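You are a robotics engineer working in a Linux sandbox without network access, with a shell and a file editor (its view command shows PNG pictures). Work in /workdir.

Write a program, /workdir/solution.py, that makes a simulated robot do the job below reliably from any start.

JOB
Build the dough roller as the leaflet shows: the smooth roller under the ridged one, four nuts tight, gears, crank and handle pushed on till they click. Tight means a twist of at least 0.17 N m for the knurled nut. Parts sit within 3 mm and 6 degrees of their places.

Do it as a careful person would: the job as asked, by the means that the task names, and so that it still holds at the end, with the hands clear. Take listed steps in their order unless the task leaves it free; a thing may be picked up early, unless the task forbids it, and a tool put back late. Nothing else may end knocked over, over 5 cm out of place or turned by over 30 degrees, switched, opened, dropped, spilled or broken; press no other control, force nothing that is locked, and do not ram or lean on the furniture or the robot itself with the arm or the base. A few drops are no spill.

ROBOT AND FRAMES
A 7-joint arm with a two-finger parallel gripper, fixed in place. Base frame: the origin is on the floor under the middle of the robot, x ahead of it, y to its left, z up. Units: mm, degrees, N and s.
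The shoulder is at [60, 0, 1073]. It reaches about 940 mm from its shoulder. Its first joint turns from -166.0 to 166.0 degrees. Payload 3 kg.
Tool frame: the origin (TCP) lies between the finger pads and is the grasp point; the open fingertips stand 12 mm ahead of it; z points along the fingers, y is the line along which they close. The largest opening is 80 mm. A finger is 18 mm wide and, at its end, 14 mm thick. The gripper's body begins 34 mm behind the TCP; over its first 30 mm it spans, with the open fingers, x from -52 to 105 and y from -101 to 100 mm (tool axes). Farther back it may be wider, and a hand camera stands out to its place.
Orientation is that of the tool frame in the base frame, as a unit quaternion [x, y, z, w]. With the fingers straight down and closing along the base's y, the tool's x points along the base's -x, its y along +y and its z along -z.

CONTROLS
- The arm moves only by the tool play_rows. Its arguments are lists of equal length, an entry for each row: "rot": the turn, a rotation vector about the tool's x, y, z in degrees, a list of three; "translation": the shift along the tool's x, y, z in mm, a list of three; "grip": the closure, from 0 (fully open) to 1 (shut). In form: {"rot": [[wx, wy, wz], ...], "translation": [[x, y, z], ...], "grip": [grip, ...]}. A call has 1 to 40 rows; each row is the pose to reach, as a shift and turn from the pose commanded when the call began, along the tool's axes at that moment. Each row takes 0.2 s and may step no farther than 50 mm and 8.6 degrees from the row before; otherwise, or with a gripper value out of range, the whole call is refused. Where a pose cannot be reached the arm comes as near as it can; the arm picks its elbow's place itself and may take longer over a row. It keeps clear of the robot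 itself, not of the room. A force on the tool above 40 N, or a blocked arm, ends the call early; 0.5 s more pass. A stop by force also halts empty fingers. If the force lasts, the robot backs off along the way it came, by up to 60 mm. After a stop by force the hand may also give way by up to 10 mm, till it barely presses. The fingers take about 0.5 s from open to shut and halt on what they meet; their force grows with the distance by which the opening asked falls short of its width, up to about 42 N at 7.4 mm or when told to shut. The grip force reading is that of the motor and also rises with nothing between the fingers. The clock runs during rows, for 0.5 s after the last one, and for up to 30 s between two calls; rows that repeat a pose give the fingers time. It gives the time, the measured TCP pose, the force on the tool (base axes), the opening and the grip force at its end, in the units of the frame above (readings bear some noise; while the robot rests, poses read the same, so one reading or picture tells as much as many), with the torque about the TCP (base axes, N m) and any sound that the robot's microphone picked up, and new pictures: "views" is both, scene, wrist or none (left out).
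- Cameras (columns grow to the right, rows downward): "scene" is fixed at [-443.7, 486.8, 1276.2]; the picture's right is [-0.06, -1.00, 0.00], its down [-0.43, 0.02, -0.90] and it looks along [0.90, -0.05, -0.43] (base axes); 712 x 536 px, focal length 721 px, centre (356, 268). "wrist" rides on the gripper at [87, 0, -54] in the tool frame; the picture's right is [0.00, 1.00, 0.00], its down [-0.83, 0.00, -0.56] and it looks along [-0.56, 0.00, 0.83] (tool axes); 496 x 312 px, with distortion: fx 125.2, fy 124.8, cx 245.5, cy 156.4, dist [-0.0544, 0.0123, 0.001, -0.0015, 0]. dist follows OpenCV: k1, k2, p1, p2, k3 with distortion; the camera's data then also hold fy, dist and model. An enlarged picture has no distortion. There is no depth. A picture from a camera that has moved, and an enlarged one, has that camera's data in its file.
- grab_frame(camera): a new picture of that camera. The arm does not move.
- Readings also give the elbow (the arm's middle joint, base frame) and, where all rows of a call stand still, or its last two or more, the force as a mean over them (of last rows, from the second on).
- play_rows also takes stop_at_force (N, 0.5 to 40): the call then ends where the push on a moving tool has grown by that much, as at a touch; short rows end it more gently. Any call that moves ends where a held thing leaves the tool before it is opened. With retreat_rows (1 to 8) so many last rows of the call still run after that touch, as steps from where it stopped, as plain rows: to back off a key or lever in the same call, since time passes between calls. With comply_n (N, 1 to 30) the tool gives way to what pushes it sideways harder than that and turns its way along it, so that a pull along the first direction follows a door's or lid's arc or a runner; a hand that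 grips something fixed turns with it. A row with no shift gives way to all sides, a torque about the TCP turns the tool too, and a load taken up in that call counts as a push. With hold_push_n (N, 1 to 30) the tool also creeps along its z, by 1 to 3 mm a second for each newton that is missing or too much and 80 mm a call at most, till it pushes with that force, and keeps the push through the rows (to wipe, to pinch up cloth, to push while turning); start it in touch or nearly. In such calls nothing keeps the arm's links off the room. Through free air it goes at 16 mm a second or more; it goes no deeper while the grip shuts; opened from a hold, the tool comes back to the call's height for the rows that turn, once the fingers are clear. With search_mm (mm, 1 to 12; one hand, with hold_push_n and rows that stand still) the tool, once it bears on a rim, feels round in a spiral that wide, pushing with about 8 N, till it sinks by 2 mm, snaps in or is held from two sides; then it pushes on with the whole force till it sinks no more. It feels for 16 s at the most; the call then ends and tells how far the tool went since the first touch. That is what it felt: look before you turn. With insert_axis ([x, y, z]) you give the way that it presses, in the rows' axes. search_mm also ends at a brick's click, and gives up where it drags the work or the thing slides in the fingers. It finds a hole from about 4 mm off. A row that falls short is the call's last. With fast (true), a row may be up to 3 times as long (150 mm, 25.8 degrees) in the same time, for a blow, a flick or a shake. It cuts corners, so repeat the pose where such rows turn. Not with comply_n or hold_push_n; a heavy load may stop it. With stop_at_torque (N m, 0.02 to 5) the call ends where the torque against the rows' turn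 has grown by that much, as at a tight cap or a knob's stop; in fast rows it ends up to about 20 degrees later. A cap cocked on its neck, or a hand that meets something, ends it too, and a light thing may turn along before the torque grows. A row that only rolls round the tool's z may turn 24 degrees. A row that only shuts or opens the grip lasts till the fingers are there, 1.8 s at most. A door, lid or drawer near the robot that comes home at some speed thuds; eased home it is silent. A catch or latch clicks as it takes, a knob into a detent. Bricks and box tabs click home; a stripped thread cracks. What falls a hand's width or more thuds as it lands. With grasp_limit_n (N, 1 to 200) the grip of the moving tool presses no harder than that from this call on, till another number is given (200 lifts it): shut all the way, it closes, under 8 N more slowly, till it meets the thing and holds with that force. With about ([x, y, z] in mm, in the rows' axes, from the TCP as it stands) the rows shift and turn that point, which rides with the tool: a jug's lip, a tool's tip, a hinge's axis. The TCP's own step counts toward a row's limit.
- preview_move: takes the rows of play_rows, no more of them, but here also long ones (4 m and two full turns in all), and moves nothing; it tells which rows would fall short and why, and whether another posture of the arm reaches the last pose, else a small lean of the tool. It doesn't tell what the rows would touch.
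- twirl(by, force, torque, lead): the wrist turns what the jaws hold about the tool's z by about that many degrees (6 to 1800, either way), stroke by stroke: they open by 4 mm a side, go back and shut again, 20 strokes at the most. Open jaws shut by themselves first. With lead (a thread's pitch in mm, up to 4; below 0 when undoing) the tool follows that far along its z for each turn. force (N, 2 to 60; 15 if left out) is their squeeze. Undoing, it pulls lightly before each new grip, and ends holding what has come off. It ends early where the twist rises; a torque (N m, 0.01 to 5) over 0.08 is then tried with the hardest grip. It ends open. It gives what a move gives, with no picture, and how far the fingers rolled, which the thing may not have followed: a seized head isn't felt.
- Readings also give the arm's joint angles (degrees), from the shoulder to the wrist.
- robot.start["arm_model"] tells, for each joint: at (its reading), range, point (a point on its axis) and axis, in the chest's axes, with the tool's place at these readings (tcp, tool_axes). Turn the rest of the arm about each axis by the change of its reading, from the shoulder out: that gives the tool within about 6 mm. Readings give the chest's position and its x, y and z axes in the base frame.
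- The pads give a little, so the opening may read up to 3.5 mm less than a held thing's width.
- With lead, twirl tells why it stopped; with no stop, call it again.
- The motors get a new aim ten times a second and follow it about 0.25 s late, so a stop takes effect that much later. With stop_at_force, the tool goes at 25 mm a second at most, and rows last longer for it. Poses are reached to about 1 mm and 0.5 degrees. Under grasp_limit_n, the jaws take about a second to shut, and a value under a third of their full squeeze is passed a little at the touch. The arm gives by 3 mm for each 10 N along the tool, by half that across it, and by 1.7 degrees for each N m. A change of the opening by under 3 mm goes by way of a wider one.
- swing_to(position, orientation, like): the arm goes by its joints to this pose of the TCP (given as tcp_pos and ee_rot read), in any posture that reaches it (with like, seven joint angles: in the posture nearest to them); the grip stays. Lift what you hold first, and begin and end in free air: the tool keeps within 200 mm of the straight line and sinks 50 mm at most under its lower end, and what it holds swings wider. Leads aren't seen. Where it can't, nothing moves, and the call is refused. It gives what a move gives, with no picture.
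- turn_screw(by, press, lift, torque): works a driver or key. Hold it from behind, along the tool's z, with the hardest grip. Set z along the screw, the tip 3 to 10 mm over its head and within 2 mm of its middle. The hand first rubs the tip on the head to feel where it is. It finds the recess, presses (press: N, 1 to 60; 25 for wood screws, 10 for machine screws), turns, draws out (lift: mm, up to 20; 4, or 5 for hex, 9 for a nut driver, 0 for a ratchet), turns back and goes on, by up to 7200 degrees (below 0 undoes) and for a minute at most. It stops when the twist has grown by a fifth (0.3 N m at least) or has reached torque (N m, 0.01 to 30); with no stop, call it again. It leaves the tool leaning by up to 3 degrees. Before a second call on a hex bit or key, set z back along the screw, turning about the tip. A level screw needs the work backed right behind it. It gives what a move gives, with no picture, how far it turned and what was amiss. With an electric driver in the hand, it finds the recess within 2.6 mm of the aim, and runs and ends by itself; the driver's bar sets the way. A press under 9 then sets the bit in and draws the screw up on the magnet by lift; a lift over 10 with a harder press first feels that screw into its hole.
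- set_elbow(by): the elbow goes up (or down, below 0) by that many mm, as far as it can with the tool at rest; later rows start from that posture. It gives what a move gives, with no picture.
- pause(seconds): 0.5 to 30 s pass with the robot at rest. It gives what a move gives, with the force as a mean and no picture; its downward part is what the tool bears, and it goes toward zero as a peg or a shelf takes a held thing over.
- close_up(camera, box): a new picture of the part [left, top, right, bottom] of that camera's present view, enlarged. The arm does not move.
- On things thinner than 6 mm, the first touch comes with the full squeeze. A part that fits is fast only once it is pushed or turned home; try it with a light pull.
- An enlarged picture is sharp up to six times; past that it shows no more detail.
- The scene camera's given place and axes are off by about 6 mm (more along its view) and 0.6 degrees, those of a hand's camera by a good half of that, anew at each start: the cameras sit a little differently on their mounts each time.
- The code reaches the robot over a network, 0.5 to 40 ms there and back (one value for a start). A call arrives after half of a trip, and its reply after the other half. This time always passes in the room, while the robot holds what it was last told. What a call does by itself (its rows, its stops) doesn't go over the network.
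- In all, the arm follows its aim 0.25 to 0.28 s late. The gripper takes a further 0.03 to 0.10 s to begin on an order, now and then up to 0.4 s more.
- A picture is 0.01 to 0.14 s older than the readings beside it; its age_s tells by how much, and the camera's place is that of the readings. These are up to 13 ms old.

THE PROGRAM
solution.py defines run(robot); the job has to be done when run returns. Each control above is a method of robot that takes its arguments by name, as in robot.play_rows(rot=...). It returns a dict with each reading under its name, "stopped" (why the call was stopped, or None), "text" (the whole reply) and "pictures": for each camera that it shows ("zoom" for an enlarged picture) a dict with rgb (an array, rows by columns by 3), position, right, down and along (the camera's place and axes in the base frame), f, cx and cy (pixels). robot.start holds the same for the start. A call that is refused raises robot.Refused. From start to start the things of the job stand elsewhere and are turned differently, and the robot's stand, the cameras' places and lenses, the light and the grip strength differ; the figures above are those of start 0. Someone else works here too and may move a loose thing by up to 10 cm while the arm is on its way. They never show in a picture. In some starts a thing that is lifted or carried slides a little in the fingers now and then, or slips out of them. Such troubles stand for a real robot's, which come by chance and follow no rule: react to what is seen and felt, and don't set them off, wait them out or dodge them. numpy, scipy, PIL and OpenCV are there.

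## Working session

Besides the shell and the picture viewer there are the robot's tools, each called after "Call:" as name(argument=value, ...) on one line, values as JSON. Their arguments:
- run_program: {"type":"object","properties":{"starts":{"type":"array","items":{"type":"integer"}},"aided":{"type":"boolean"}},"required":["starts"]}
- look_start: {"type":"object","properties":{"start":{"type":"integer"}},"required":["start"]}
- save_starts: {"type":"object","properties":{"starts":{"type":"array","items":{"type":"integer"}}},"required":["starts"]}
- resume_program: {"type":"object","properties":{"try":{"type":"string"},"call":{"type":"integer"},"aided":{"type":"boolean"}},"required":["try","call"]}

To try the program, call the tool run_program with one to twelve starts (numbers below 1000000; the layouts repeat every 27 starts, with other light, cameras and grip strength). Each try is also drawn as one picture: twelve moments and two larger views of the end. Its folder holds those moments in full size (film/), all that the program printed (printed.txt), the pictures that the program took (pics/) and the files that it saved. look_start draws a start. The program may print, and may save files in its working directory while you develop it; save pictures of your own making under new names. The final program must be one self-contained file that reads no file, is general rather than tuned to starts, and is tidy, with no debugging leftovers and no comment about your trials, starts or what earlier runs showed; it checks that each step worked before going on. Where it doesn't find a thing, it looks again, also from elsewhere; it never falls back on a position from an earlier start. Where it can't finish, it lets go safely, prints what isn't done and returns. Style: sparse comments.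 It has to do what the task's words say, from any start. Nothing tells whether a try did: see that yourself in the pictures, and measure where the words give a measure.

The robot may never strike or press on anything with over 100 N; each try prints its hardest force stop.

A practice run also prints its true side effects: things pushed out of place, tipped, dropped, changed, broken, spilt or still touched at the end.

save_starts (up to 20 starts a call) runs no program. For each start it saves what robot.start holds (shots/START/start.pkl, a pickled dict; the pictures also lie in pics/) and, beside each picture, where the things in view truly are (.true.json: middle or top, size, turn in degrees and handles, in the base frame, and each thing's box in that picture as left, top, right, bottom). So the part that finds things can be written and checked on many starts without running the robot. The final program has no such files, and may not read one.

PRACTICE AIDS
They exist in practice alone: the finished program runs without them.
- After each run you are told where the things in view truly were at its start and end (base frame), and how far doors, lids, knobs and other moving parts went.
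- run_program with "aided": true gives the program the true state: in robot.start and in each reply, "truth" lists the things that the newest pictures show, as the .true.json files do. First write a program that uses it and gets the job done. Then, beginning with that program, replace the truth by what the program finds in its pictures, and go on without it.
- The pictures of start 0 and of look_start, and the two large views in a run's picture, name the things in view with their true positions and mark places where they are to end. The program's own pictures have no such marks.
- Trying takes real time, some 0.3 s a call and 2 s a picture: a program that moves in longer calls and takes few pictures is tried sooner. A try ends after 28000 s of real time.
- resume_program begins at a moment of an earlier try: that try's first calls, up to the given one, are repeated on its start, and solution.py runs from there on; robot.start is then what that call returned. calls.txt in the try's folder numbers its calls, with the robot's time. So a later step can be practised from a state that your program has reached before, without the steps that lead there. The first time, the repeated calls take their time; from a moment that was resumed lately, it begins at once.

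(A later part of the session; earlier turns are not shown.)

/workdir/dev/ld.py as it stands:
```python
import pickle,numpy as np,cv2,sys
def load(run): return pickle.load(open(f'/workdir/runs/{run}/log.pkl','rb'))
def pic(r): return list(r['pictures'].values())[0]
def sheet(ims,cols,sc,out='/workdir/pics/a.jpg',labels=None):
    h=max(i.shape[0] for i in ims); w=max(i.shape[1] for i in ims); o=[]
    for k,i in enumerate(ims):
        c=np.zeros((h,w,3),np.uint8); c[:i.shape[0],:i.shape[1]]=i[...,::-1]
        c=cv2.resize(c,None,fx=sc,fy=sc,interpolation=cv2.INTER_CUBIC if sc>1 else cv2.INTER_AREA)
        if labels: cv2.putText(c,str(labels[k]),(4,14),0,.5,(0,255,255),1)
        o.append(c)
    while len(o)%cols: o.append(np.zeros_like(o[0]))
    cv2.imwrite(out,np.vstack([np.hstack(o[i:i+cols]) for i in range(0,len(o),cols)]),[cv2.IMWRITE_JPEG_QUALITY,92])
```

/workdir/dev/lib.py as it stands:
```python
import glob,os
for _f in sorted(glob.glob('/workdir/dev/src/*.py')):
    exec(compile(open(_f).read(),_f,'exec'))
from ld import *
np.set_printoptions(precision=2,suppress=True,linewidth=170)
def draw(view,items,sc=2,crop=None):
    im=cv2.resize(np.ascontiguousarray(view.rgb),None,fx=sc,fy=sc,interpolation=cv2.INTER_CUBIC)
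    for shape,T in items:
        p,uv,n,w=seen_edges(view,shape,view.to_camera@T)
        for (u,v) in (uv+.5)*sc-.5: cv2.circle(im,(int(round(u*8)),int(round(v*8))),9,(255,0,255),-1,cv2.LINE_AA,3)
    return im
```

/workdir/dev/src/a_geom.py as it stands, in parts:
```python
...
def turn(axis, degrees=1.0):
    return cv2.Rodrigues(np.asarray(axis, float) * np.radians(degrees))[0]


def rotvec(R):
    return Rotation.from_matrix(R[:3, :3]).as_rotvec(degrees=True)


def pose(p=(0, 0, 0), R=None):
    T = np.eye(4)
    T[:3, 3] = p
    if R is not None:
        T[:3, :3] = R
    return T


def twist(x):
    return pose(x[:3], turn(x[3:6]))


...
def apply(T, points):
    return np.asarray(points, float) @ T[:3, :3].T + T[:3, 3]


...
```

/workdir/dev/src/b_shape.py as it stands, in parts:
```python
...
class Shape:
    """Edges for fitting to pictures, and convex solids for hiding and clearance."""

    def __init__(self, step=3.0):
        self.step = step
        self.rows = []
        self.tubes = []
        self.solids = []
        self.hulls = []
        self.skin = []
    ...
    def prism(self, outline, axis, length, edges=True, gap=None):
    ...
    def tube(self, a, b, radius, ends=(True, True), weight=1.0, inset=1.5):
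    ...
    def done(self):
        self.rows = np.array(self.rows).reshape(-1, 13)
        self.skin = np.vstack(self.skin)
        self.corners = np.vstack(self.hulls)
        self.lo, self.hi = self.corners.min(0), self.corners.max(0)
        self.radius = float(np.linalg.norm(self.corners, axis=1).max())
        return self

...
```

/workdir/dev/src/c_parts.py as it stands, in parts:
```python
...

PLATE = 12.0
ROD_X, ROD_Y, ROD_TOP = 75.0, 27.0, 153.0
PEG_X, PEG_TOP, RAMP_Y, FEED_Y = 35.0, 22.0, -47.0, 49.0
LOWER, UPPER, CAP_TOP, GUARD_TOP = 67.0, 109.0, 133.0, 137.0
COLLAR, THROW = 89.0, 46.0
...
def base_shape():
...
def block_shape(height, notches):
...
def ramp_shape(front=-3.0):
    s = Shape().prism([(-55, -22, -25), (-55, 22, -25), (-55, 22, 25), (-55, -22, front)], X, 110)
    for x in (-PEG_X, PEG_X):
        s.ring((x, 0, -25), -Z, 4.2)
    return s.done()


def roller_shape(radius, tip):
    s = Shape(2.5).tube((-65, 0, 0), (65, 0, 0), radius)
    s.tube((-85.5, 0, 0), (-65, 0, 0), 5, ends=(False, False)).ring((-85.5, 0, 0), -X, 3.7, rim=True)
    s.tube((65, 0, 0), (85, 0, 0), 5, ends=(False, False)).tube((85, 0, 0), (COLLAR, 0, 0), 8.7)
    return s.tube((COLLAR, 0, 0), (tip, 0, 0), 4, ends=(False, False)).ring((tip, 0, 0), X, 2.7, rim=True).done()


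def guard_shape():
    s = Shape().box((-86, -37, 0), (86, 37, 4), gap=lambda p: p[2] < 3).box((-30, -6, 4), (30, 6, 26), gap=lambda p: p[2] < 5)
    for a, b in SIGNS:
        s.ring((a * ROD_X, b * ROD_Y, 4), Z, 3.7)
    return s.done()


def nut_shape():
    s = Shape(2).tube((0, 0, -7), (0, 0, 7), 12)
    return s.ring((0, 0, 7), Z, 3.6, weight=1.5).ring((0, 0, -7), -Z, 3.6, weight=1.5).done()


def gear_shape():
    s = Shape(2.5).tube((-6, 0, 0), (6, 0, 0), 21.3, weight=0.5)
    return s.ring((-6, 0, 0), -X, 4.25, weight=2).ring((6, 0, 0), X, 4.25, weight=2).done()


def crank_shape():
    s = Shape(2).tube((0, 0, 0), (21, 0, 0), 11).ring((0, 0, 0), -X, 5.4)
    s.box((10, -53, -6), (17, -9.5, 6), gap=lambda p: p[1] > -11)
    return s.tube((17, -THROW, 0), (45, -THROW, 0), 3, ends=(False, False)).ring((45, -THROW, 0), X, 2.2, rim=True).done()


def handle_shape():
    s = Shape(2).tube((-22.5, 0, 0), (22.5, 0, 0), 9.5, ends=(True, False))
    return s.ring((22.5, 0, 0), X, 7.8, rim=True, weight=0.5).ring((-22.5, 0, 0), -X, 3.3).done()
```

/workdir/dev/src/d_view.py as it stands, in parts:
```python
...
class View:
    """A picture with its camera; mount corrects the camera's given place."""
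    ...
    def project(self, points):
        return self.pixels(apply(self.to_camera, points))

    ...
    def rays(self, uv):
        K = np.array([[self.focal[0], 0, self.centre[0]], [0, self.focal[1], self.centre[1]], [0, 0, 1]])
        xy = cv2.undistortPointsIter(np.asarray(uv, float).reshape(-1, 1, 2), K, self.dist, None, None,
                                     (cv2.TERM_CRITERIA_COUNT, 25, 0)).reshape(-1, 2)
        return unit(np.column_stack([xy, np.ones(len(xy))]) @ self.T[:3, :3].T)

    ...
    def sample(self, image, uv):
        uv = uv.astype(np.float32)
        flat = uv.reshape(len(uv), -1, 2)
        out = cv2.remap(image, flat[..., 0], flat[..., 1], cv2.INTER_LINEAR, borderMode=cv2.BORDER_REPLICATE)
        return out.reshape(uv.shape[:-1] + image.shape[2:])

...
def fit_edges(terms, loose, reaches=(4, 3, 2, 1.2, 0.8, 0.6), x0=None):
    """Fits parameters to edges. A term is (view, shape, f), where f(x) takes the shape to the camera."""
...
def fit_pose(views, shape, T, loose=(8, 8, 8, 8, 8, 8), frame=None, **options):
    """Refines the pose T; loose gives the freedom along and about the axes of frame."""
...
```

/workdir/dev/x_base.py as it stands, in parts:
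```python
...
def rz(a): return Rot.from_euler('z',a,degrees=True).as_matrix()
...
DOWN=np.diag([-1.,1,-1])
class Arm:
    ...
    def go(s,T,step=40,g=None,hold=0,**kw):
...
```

View /workdir/pics/a.jpg

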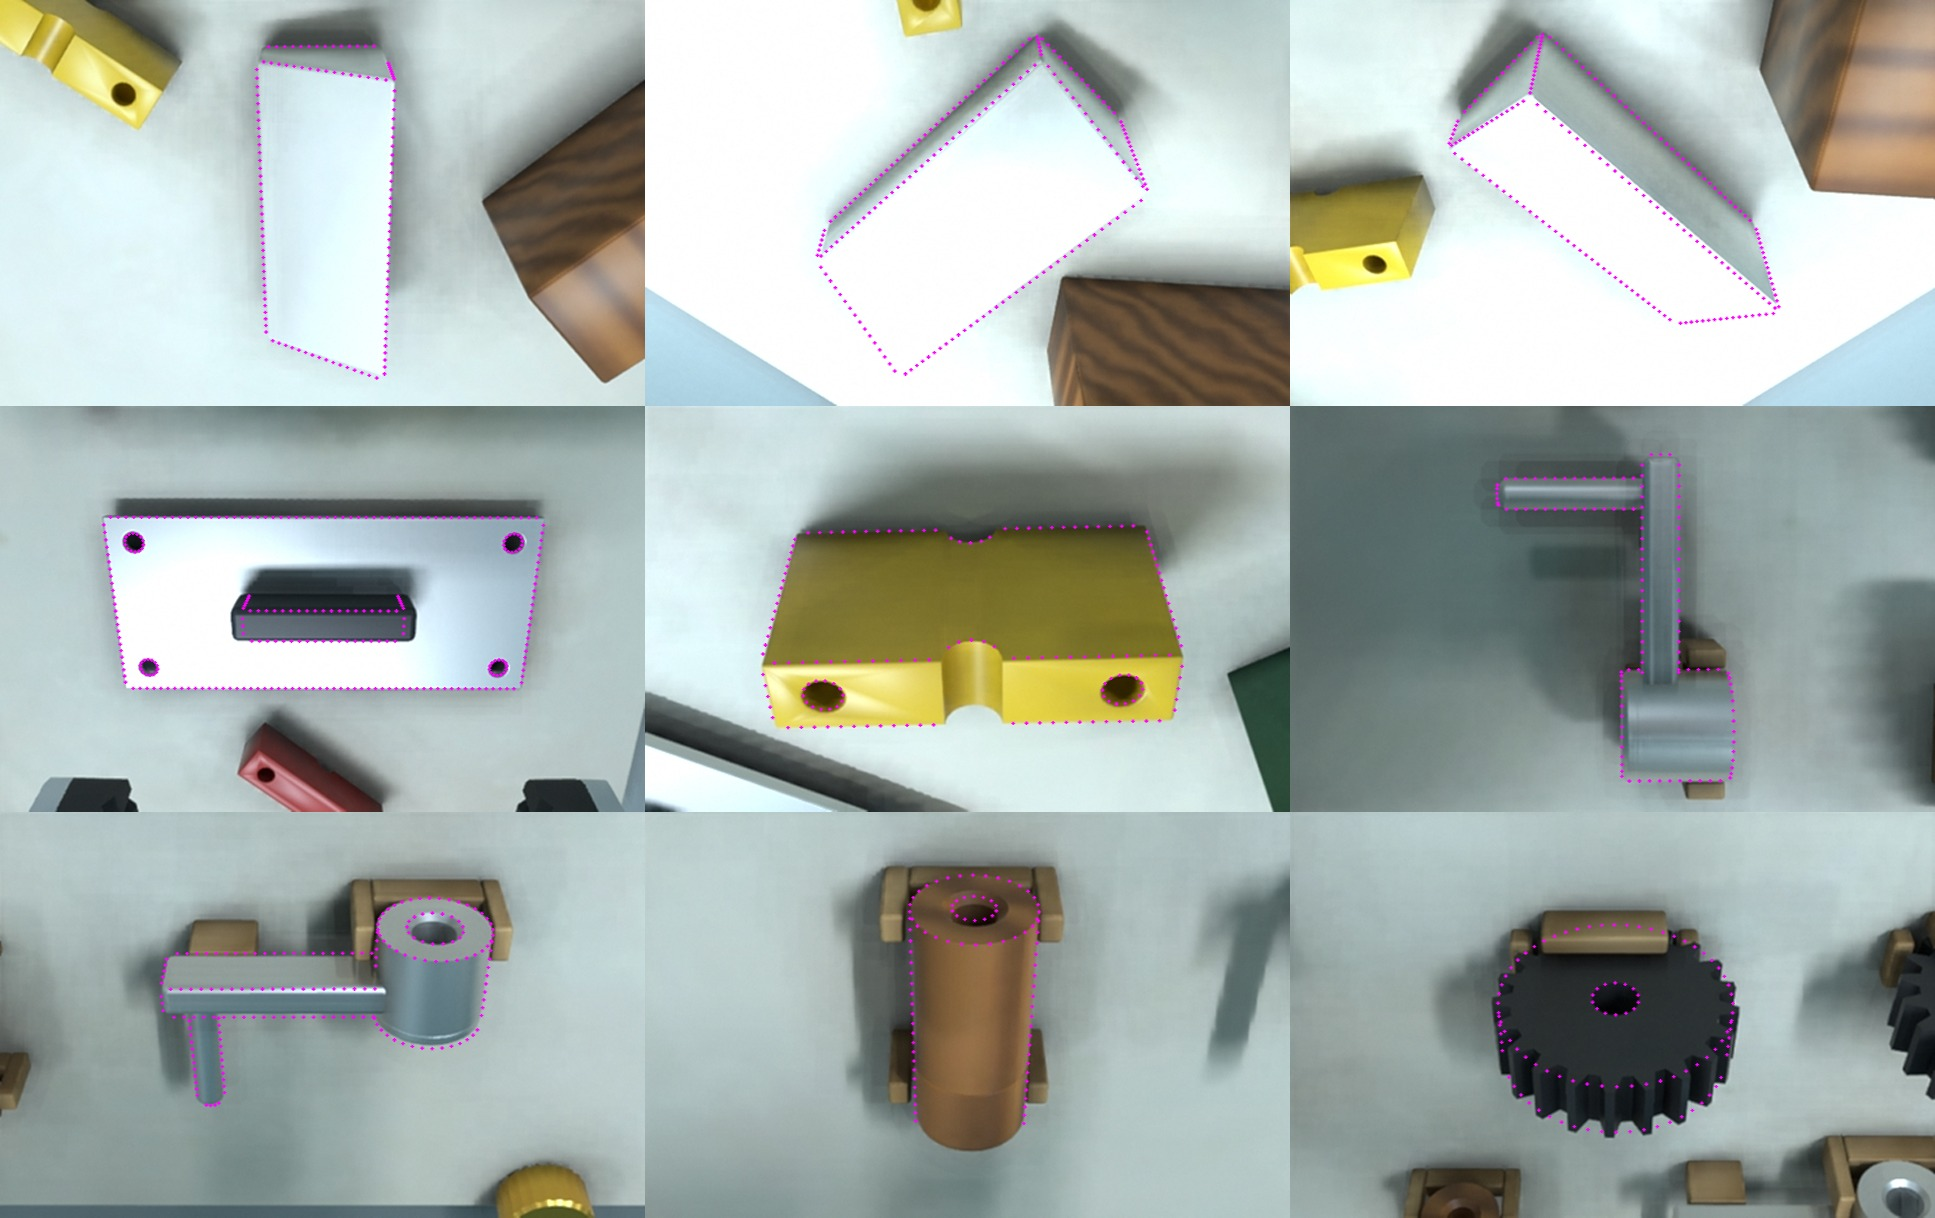

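```bash
cd /workdir/dev; sed -i 's/box((-30, -6, 4), (30, 6, 26)/box((-34, -6, 4), (34, 6, 26)/' src/c_parts.py; cat > t_joint.py <<'E'
from lib import *
L=dict(load('004_start2')); m0=np.load('mount2.npy')
K=pose([494,273,752],turn(Z,-45))@pose([-6.3,20.2,0])
items=[(['base%d'%i for i in range(7)],base_shape(),K),
(['ramp0','ramp1','ramp2'],ramp_shape(),K@pose([-190.7,185,25],turn(Z,90.2))),(['guard'],guard_shape(),K@pose([-290,-24.6,7])),
(['mid0','mid1'],block_shape(42,(-1,1)),K@pose([-300.5,-141.8,21],turn(Z,-58.5))),(['cap0'],block_shape(24,(-1,)),K@pose([-204,-139.4,12])),
(['nut'],nut_shape(),K@pose([190,-34.7,7])),(['cr0','cr1'],crank_shape(),K@pose([335,10,19])),(['ha0'],handle_shape(),K@pose([368.8,-95,15])),
(['ge0','ge1'],gear_shape(),K@pose([276,-58,20])),(['sm0','sm1'],roller_shape(20,118.5),K@pose([-20.5,-159.2,22])),(['rr0','rr1'],roller_shape(19.5,100.5),K@pose([225,-159.1,22]))]
def run(items,zs,fs=1e-3):
    terms=[]
    for i,(tags,s,T) in enumerate(items):
        for t in tags:
            v=View(pic(L[t]))
            terms.append((v,s,lambda x,v=v,i=i,T=T: np.diag([1+x[6]/100,1+x[6]/100,1,1])@inv(v.given@twist(m0+x[:6]))@pose(T[:3,3]+x[7+4*i:10+4*i],turn(Z,x[10+4*i])@T[:3,:3])))
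    r=fit_edges(terms,[4,4,4,.6,.6,.6,fs]+[3,3,zs,3]*len(items),reaches=(2,1.5,1,.8,.6,.6))
    print('mount',m0+r.x[:6],r.sigma[:7],'f%',r.x[6].round(2),round(r.share,3),round(r.spread,3)); print('  dz',r.x[9::4])
    return r
run(items[:1],3); run(items[:1],.01); run(items[:1],3,2); run(items,3); run(items,.01); run(items,.01,2); run(items,3,2)
E
python3 t_joint.py
```

```text
mount [-0.64 -1.51 -4.5   0.21  0.08 -0.05] [0.49 0.41 0.45 0.06 0.08 0.15 0.  ] f% -0.0 0.978 0.392
  dz [-0.24]
mount [-0.62 -1.37 -4.7   0.22  0.08 -0.05] [0.49 0.36 0.21 0.06 0.08 0.15 0.  ] f% -0.0 0.978 0.392
  dz [-0.]
mount [-0.64 -1.52 -4.34  0.21  0.08 -0.05] [0.49 0.41 1.2  0.06 0.08 0.15 0.35] f% -0.04 0.977 0.393
  dz [-0.25]
mount [-1.27 -2.03 -5.27  0.09  0.19 -0.24] [0.18 0.22 0.3  0.04 0.03 0.07 0.  ] f% 0.0 0.902 0.494
  dz [ 0.33 -1.64 -1.69 -1.9  -2.26 -2.33 -1.66 -0.57 -1.05 -1.55 -2.24]
mount [-1.03 -0.8  -6.41  0.25  0.16 -0.36] [0.17 0.15 0.14 0.03 0.03 0.08 0.  ] f% 0.0 0.889 0.566
  dz [ 0. -0. -0. -0. -0. -0. -0.  0.  0. -0. -0.]
mount [-0.77 -0.68 -9.82  0.29  0.11 -0.23] [0.17 0.14 0.42 0.03 0.03 0.08 0.16] f% 1.37 0.9 0.516
  dz [ 0. -0. -0. -0. -0. -0. -0.  0.  0. -0. -0.]
mount [-1.22 -1.77 -7.14  0.15  0.18 -0.25] [0.18 0.22 0.61 0.04 0.03 0.08 0.21] f% 0.75 0.902 0.485
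  dz [-0.19 -1.63 -1.41 -1.68 -1.79 -1.82 -1.55 -0.03 -0.94 -1.54 -1.92]
```

```bash
cd /workdir/dev; sed -i 's/^PLATE = 12.0/PLATE = 14.0/; s/75.0, 27.0, 153.0/75.0, 27.0, 155.0/; s/35.0, 22.0, -47.0/35.0, 24.0, -47.0/; s/67.0, 109.0, 133.0, 137.0/69.0, 111.0, 135.0, 139.0/' src/c_parts.py; python3 t_joint.py; cat > t_leaf.py <<'E'
from lib import *
import json
L=dict(load('004_start2')); mount=twist([-1,-.8,-6.4,.25,.16,-.3])
K=pose([494,273,752],turn(Z,-45))@pose([-6.3,20.2,0])
v=View(pic(L['base3']),mount)
def rect(v,o,a,b,ra,rb,s,g=5,lab=10):
    A,B=np.meshgrid(np.arange(ra[0],ra[1],1/s),np.arange(rb[0],rb[1],1/s))
    P=apply(K,np.array(o)+A[...,None]*a+B[...,None]*b); im=v.sample(v.rgb,v.project(P)).copy()
    for t in range(ra[0],ra[1]):
        x=int((t-ra[0])*s)
        if t%g==0: im[:,x]=im[:,x]*.6+np.array([100,0,100])
        if t%lab==0: cv2.putText(im,str(t),(x+1,im.shape[0]-3),0,.4,(255,255,0),1)
    for t in range(rb[0],rb[1]):
        y=int((t-rb[0])*s)
        if t%g==0: im[y]=im[y]*.6+np.array([100,0,100])
        if t%lab==0: cv2.putText(im,str(t),(1,y),0,.4,(255,255,0),1)
    return im
a=rect(View(pic(L['base2w']),mount),(0,0,0),X,Y,(-600,550),(-280,300),1.3,50,100)
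b=rect(View(pic(L['base3']),mount),(0,-75,0),X,Z,(-120,120),(-10,30),6,2,10)
cv2.imwrite('../pics/a.jpg',np.vstack([a[:,:1440],b])[...,::-1])
# leaflet corners in the scene picture of start 0 (close-up), as rays in the kit frame
K0=pose([600,379,752],turn(Z,-45))@pose([-6.3,20.2,0])
c=json.load(open('../runs/002_start0/pics/001_zoom.json')); c['rgb']=np.zeros((536,712,3)); v0=View(c)
d=pickle.load(open('../shots/3/start.pkl','rb')); v3=View(d['pictures']['scene']); K3=pose([458,380,752],turn(Z,-45))@pose([-6.3,20.2,0])
d=pickle.load(open('../shots/13/start.pkl','rb')); v13=View(d['pictures']['scene']); K13=pose([494,344,752],turn(Z,-45))@pose([-6.3,20.2,0])
def tri(obs):
    A=np.zeros((3,3));b=np.zeros(3)
    for v,Kk,uv in obs:
        r=v.rays([uv])[0]@Kk[:3,:3]; e=apply(inv(Kk),v.eye); M=np.eye(3)-np.outer(r,r); A+=M;b+=M@e
    return np.linalg.solve(A,b)
f=lambda x,y,c,r:((x-605.3*c)/.85,(y-455.6*r)/.85)
print('top left',tri([(v0,K0,(52,124)),(v13,K13,f(418,592,0,1))]),'top right',tri([(v0,K0,(501,29)),(v13,K13,f(583,644,0,1))]),'bottom right',tri([(v0,K0,(657,423)),(v13,K13,f(520,795,0,1))]))
E
python3 t_leaf.py
```

```text
mount [-0.65 -1.46 -4.6   0.21  0.09 -0.05] [0.49 0.41 0.44 0.06 0.08 0.15 0.  ] f% -0.0 0.978 0.393
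  dz [-2.12]
mount [-0.56 -0.46 -6.51  0.22  0.07 -0.02] [0.5  0.38 0.22 0.06 0.09 0.15 0.  ] f% -0.0 0.978 0.442
  dz [-0.]
mount [-0.63 -1.47 -4.45  0.21  0.08 -0.05] [0.49 0.41 1.2  0.06 0.08 0.15 0.35] f% -0.04 0.978 0.393
  dz [-2.14]
mount [-1.26 -2.02 -5.32  0.09  0.19 -0.24] [0.18 0.22 0.3  0.04 0.03 0.08 0.  ] f% 0.0 0.902 0.494
  dz [-1.61 -1.6  -1.64 -1.87 -2.22 -2.42 -1.62 -0.5  -1.03 -1.51 -2.16]
mount [-1.03 -1.06 -7.02  0.13  0.15 -0.24] [0.17 0.14 0.13 0.03 0.03 0.07 0.  ] f% 0.0 0.898 0.53
  dz [-0. -0.  0. -0. -0. -0. -0.  0.  0. -0. -0.]
mount [-0.86 -1.14 -8.36  0.12  0.12 -0.19] [0.16 0.14 0.42 0.03 0.03 0.07 0.17] f% 0.53 0.902 0.524
  dz [-0. -0.  0. -0. -0. -0. -0.  0.  0. -0. -0.]
mount [-1.21 -1.75 -7.15  0.15  0.18 -0.25] [0.18 0.22 0.61 0.04 0.03 0.08 0.21] f% 0.74 0.902 0.485
  dz [-2.14 -1.6  -1.38 -1.65 -1.76 -1.82 -1.53 -0.01 -0.91 -1.51 -1.91]
top left [ 15.56 266.22 256.27] top right [431.49 260.95 260.22] bottom right [445.19 114.14  -6.73]
```

View /workdir/pics/a.jpg

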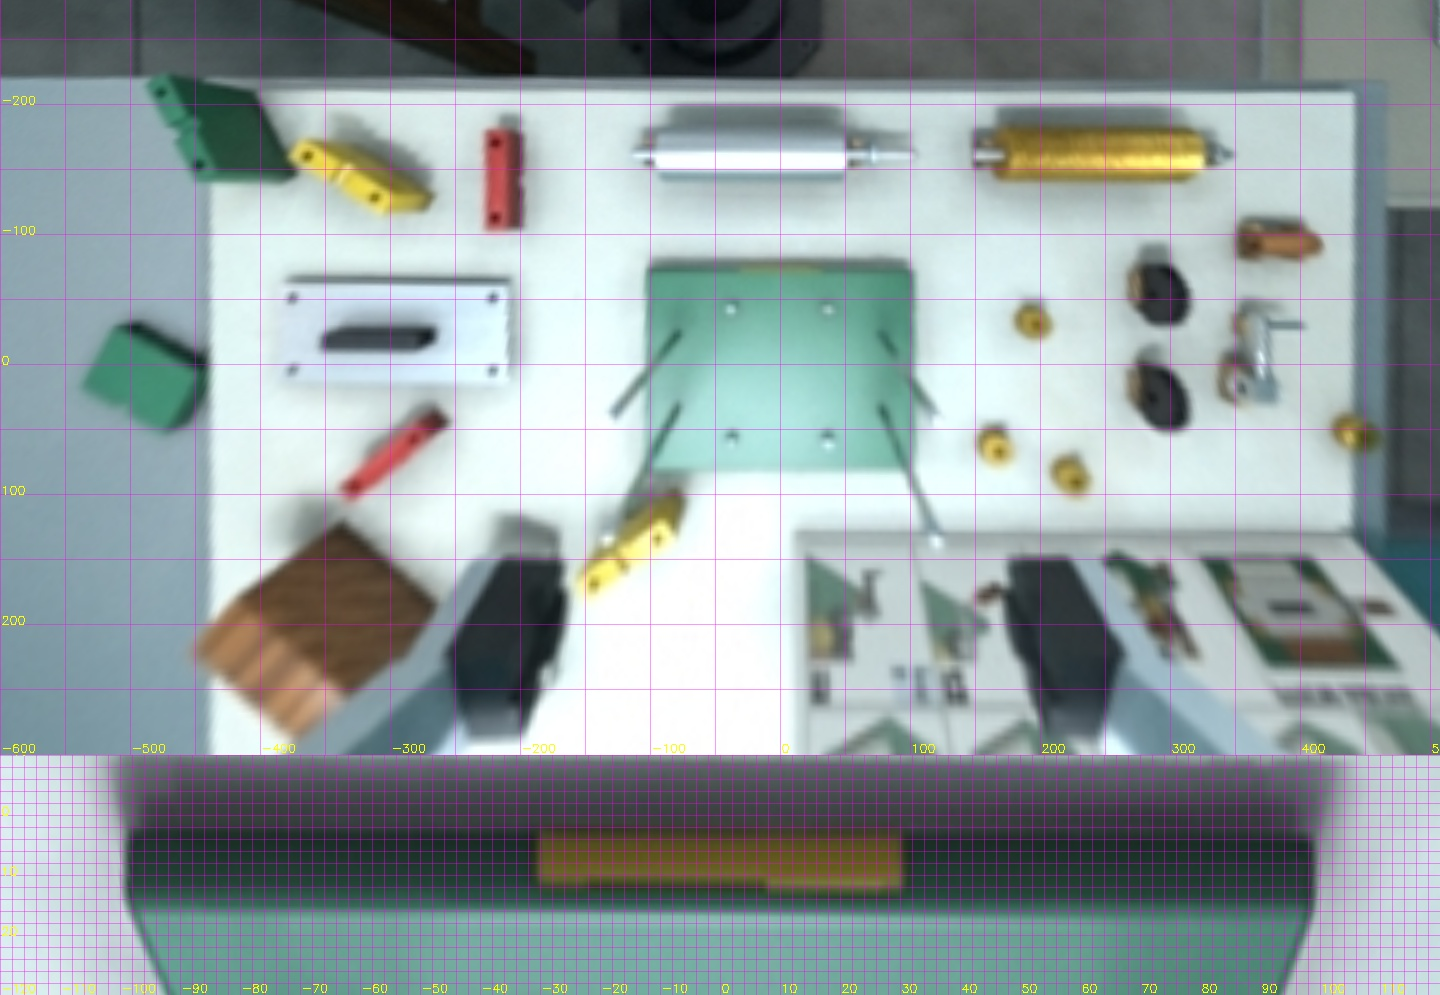

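```bash
cd /workdir/dev; cat > t_hand.py <<'E'
from lib import *
L=load('004_start2')
def hand(w):
    s=Shape(3)
    for a in(-1,1):
        lo,hi=sorted((a*w/2,a*(w/2+14))); s.box((-9,lo,-8),(9,hi,12))
        lo,hi=sorted((a*(w/2+4),a*(w/2+26))); s.box((-10.5,lo,-34),(10.5,hi,-8))
    s.box((-20,-101,-100),(20,101,-36)); s.box((-52,-16,-74),(-30,16,-34))
    c=np.array([87,0,-54.]); al=np.array([-.56,0,.83]); dn=np.array([-.83,0,-.56])
    s.prism([c+a*al+b*dn-13*Y for a,b in((13,13),(13,-13),(-13,-13),(-13,13))],Y,26)
    s.tube((0,0,-220),(0,0,-103),44)
    return s.done()
ims=[]
for i in range(3):
    r=L[3*i][1]; v=View(pic(L[3*i+1][1])); T=pose(r['tcp_pos'],Rotation.from_quat(r['ee_rot']).as_matrix()); H=hand(r['grip_width'])
    f=fit_pose([v],H,T,(6,6,6,.3,.3,.3),reaches=(8,6,4,3,2,1.5)); print(f.x,f.share)
    ims.append(draw(v,[(H,f.T)],1.5)[100:760,80:960])
sheet(ims[:2],2,1)
E
python3 t_hand.py; cd ..; cat dev/x_base.py - > solution.py <<'E'
def run(robot):
    import sys; sys.stdout=open('out.txt','w')
    a=Arm(robot); a.go(pose([600,300,950],rz(30)@DOWN)); a.go(a.cmd)
    p0=None
    for d in [(0,0,0)]*2+[(.5,0,0)]*5+[(-.5,0,0)]*4+[(0,.5,0)]*4+[(0,-.5,0)]*3+[(0,0,.5)]*4+[(0,0,-2)]*2+[(0,0,10),(0,0,20),(0,0,-30)]:
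        r=robot.play_rows(rot=[[0,0,0]],translation=[list(d)],grip=[0],views='wrist')
        c=r['pictures']['wrist']['position']; R=a.cmd[:3,:3]
        if p0 is None: p0=np.array(r['tcp_pos']); c0=c; s=np.zeros(3)
        s=s+d
        print(s,(r['tcp_pos']-p0)@R-s,(c-c0)@R-s)
    sys.stdout.flush()
E
```

```text
[14.51 -2.78 -2.91  0.08  0.12  0.28] 0.3247973607963109
[ 6.04 -1.64 -1.66  0.08  0.05 -0.77] 0.5707767666708905
[13.12 -2.97 -2.72  0.18  0.07 -0.24] 0.353657772305311
```

Call:
run_program(starts=[4])

```text
start 4: the program ran to its end; ended at 23 s after 29 calls; force stops 0; side effects: none; picture: runs/006_start4/film.png
truly, at the start (base frame, mm): feed block middle [496.0, 637.0, 790.0], turned 103.0 degrees; outlet ramp middle [402.0, 722.0, 777.0], turned -44.0 degrees; tall block middle [121.0, 666.0, 767.0], turned 33.0 degrees; tall block middle [253.0, 460.0, 779.0], turned 36.0 degrees; middle block middle [155.0, 586.0, 773.0], turned -15.0 degrees; middle block middle [316.0, 769.0, 773.0], turned -47.0 degrees; cap block middle [204.0, 667.0, 764.0], turned -90.0 degrees; cap block middle [493.0, 277.0, 764.0], turned 45.0 degrees; smooth roller middle [423.0, 288.0, 774.0], turned -135.0 degrees; ridged roller middle [590.0, 121.0, 774.0], turned -135.0 degrees; guard plate middle [316.0, 585.0, 772.0], turned -45.0 degrees; gear middle [693.0, 162.0, 772.0], turned -135.0 degrees; gear middle [746.0, 215.0, 772.0], turned -135.0 degrees; roller crank middle [784.0, 137.0, 771.0], turned -135.0 degrees; crank handle middle [733.0, 70.0, 767.0], turned -135.0 degrees; knurled nut middle [535.0, 106.0, 759.0], turned -120.0 degrees
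truly, at the end (base frame, mm): feed block middle [496.0, 637.0, 790.0], turned 103.0 degrees; outlet ramp middle [402.0, 722.0, 777.0], turned -44.0 degrees; tall block middle [121.0, 666.0, 767.0], turned 33.0 degrees; tall block middle [253.0, 460.0, 779.0], turned 36.0 degrees; middle block middle [155.0, 586.0, 773.0], turned -15.0 degrees; middle block middle [316.0, 769.0, 773.0], turned -47.0 degrees; cap block middle [204.0, 667.0, 764.0], turned -90.0 degrees; cap block middle [493.0, 277.0, 764.0], turned 45.0 degrees; smooth roller middle [423.0, 288.0, 774.0], turned -135.0 degrees; ridged roller middle [590.0, 121.0, 774.0], turned -135.0 degrees; guard plate middle [316.0, 585.0, 772.0], turned -45.0 degrees; gear middle [693.0, 162.0, 772.0], turned -135.0 degrees; gear middle [746.0, 215.0, 772.0], turned -135.0 degrees; roller crank middle [784.0, 137.0, 771.0], turned -135.0 degrees; crank handle middle [733.0, 70.0, 767.0], turned -135.0 degrees; knurled nut middle [535.0, 106.0, 759.0], turned -120.0 degrees
```

View /workdir/pics/a.jpg

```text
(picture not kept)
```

```bash
cd /workdir; cut -c1-100 runs/006_start4/out.txt
```

```text
go [600. 300. 950.] err [ 1.7 -0.2 -0.4] [-0.06  0.22 -0.02] F [-0.1, 0.4, -0.2] w 79.8 0.1 J [53.9,
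go [600. 300. 950.] err [ 1.  -0.4 -0.4] [0.   0.   0.09] F [-0.4, 0.3, -0.8] w 79.8 0.0 J [54.0, 22
[0. 0. 0.] [0. 0. 0.] [0. 0. 0.]
[0. 0. 0.] [0. 0. 0.] [0. 0. 0.]
[0.5 0.  0. ] [ 0.45  0.55 -0.8 ] [ 0.28  0.45 -0.8 ]
[1. 0. 0.] [-0.13  0.5  -0.9 ] [-0.31  0.4  -0.9 ]
[1.5 0.  0. ] [ 0.11  0.81 -0.8 ] [ 0.31  1.27 -0.8 ]
[2. 0. 0.] [-0.27  1.    0.1 ] [-0.3   0.86  0.1 ]
[2.5 0.  0. ] [0.68 0.68 0.1 ] [0.52 0.36 0.1 ]
[2. 0. 0.] [1.1  0.63 0.2 ] [1.02 0.36 0.2 ]
[1.5 0.  0. ] [0.61 0.75 0.5 ] [0.64 0.89 0.3 ]
[1. 0. 0.] [ 1.34  0.54 -1.  ] [ 1.43  0.59 -1.  ]
[0.5 0.  0. ] [ 0.46  1.13 -1.2 ] [ 0.46  1.13 -0.9 ]
[0.5 0.5 0. ] [ 0.51  0.55 -1.1 ] [ 0.6  0.6 -0.9]
[0.5 1.  0. ] [ 1.32  0.05 -0.9 ] [ 1.33 -0.17 -0.6 ]
[0.5 1.5 0. ] [ 1.37 -0.54 -0.9 ] [ 1.33 -0.67 -0.6 ]
[0.5 2.  0. ] [ 2.01  0.26 -0.6 ] [ 1.77  0.47 -0.6 ]
[0.5 1.5 0. ] [1.87 0.79 0.4 ] [1.92 0.71 0.4 ]
[0.5 1.  0. ] [2.3  0.15 0.3 ] [ 2.4  -0.02  0.2 ]
[0.5 0.5 0. ] [ 2.42  0.84 -0.8 ] [ 2.06  0.86 -0.8 ]
[0.5 0.5 0.5] [ 2.42  0.84 -1.2 ] [ 2.06  0.86 -1.2 ]
[0.5 0.5 1. ] [ 1.47  0.29 -0.5 ] [ 1.25  0.28 -0.5 ]
[0.5 0.5 1.5] [ 1.56  0.34 -1.1 ] [ 1.37  0.46 -1.1 ]
[0.5 0.5 2. ] [ 1.28  0.41 -0.7 ] [ 1.52  0.2  -0.7 ]
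[0.5 0.5 0. ] [ 1.97 -0.58 -0.6 ] [ 2.07 -0.75 -0.9 ]
[ 0.5  0.5 -2. ] [ 1.64  0.39 -0.7 ] [ 1.51  0.43 -0.6 ]
[0.5 0.5 8. ] [ 2.27 -1.1  -1.2 ] [ 2.05 -1.11 -1.2 ]
[ 0.5  0.5 28. ] [ 2.07 -1.56 -1.6 ] [ 2.   -1.83 -1.7 ]
[ 0.5  0.5 -2. ] [ 0.43 -0.31 -0.5 ] [ 0.29 -0.27 -0.7 ]
```

```bash
cd /workdir/dev; cat > t_noise.py <<'E'
from lib import *
import json
fs=sorted(glob.glob('../runs/006_start4/pics/*_wrist.png'))[1:25]
K=pose([529,380,752],turn(Z,-45))@pose([-6.3,20.2,0]); B=base_shape()
def V(f):
    c=json.load(open(f[:-3]+'json')); c['rgb']=cv2.imread(f)[...,::-1].copy(); return View(c)
v0=V(fs[0]); K=fit_pose([v0],B,K,(5,5,5,1,1,1),reaches=(8,6,4,3,2,2)).T
prev=None
for f in fs:
    v=V(f); r=fit_pose([v],B,K,(3,3,3,.001,.001,.001),reaches=(3,2,2,2,2))
    print(v.eye-v0.eye,rotvec(inv(v0.T)@v.T),'base seen at',r.x[:3])
E
python3 t_noise.py
```

```text
[0. 0. 0.] [0. 0. 0.] base seen at [-0.01 -0.   -0.  ]
[0. 0. 0.] [0. 0. 0.] base seen at [-0.   -0.02  0.03]
[-0.9  0.   0.8] [-0.01 -0.   -0.01] base seen at [ 0.09 -0.11  0.04]
[-0.8  0.   0.9] [-0.01  0.01 -0.01] base seen at [ 0.15 -0.05  0.15]
[-2.2  0.2  0.8] [0.   0.01 0.  ] base seen at [-0.21  0.25  0.02]
[-1.9 -0.1 -0.1] [0.01 0.02 0.  ] base seen at [-0.01 -0.08  0.22]
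[-2.8 -1.2 -0.1] [-0.01  0.04  0.  ] base seen at [-0.01 -0.06  0.23]
[-2.8 -1.2 -0.2] [0.01 0.03 0.  ] base seen at [-0.04 -0.03  0.23]
[-2.3 -0.3 -0.3] [0.04 0.01 0.  ] base seen at [-0.28 -0.28  0.1 ]
[-2.4 -0.7  1. ] [0.   0.02 0.01] base seen at [-0.13 -0.09  0.27]
[-1.4  0.5  0.9] [0.03 0.01 0.01] base seen at [-0.05 -0.04 -0.02]
[-1.5  0.4  0.9] [0.02 0.02 0.  ] base seen at [-0.12 -0.09  0.05]
[-2.  -0.2  0.6] [-0.    0.03  0.  ] base seen at [ 0.03 -0.09 -0.01]
[-2.  -0.2  0.6] [0.   0.02 0.01] base seen at [-0.02 -0.02 -0.05]
[-3.2  1.   0.6] [-0.   -0.01 -0.01] base seen at [ 0.02 -0.03  0.05]
[-3.2  0.7 -0.4] [ 0.01 -0.01  0.01] base seen at [-0.02 -0.19  0.04]
[-3.  -0.6 -0.2] [-0.    0.03  0.  ] base seen at [-0.1  -0.31  0.39]
[-2.9 -0.1  0.8] [-0.    0.02  0.01] base seen at [0.11 0.13 0.24]
[-2.9 -0.1  0.7] [0.   0.01 0.01] base seen at [0.1  0.18 0.21]
[-1.9 -0.2 -0.5] [0.   0.02 0.  ] base seen at [-0.01  0.01  0.09]
[-2.1 -0.1 -0.4] [-0.01  0.02 -0.  ] base seen at [-0.06  0.05  0.12]
[-2.1 -0.4 -1.3] [ 0.01  0.02 -0.  ] base seen at [-0.11 -0.18  0.22]
[-2.1 -1.5  0.9] [-0.    0.01 -0.01] base seen at [-0.18 -0.26  0.34]
[-2.2 -0.2  2.6] [0.01 0.02 0.01] base seen at [-0.07  0.05  0.15]
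```

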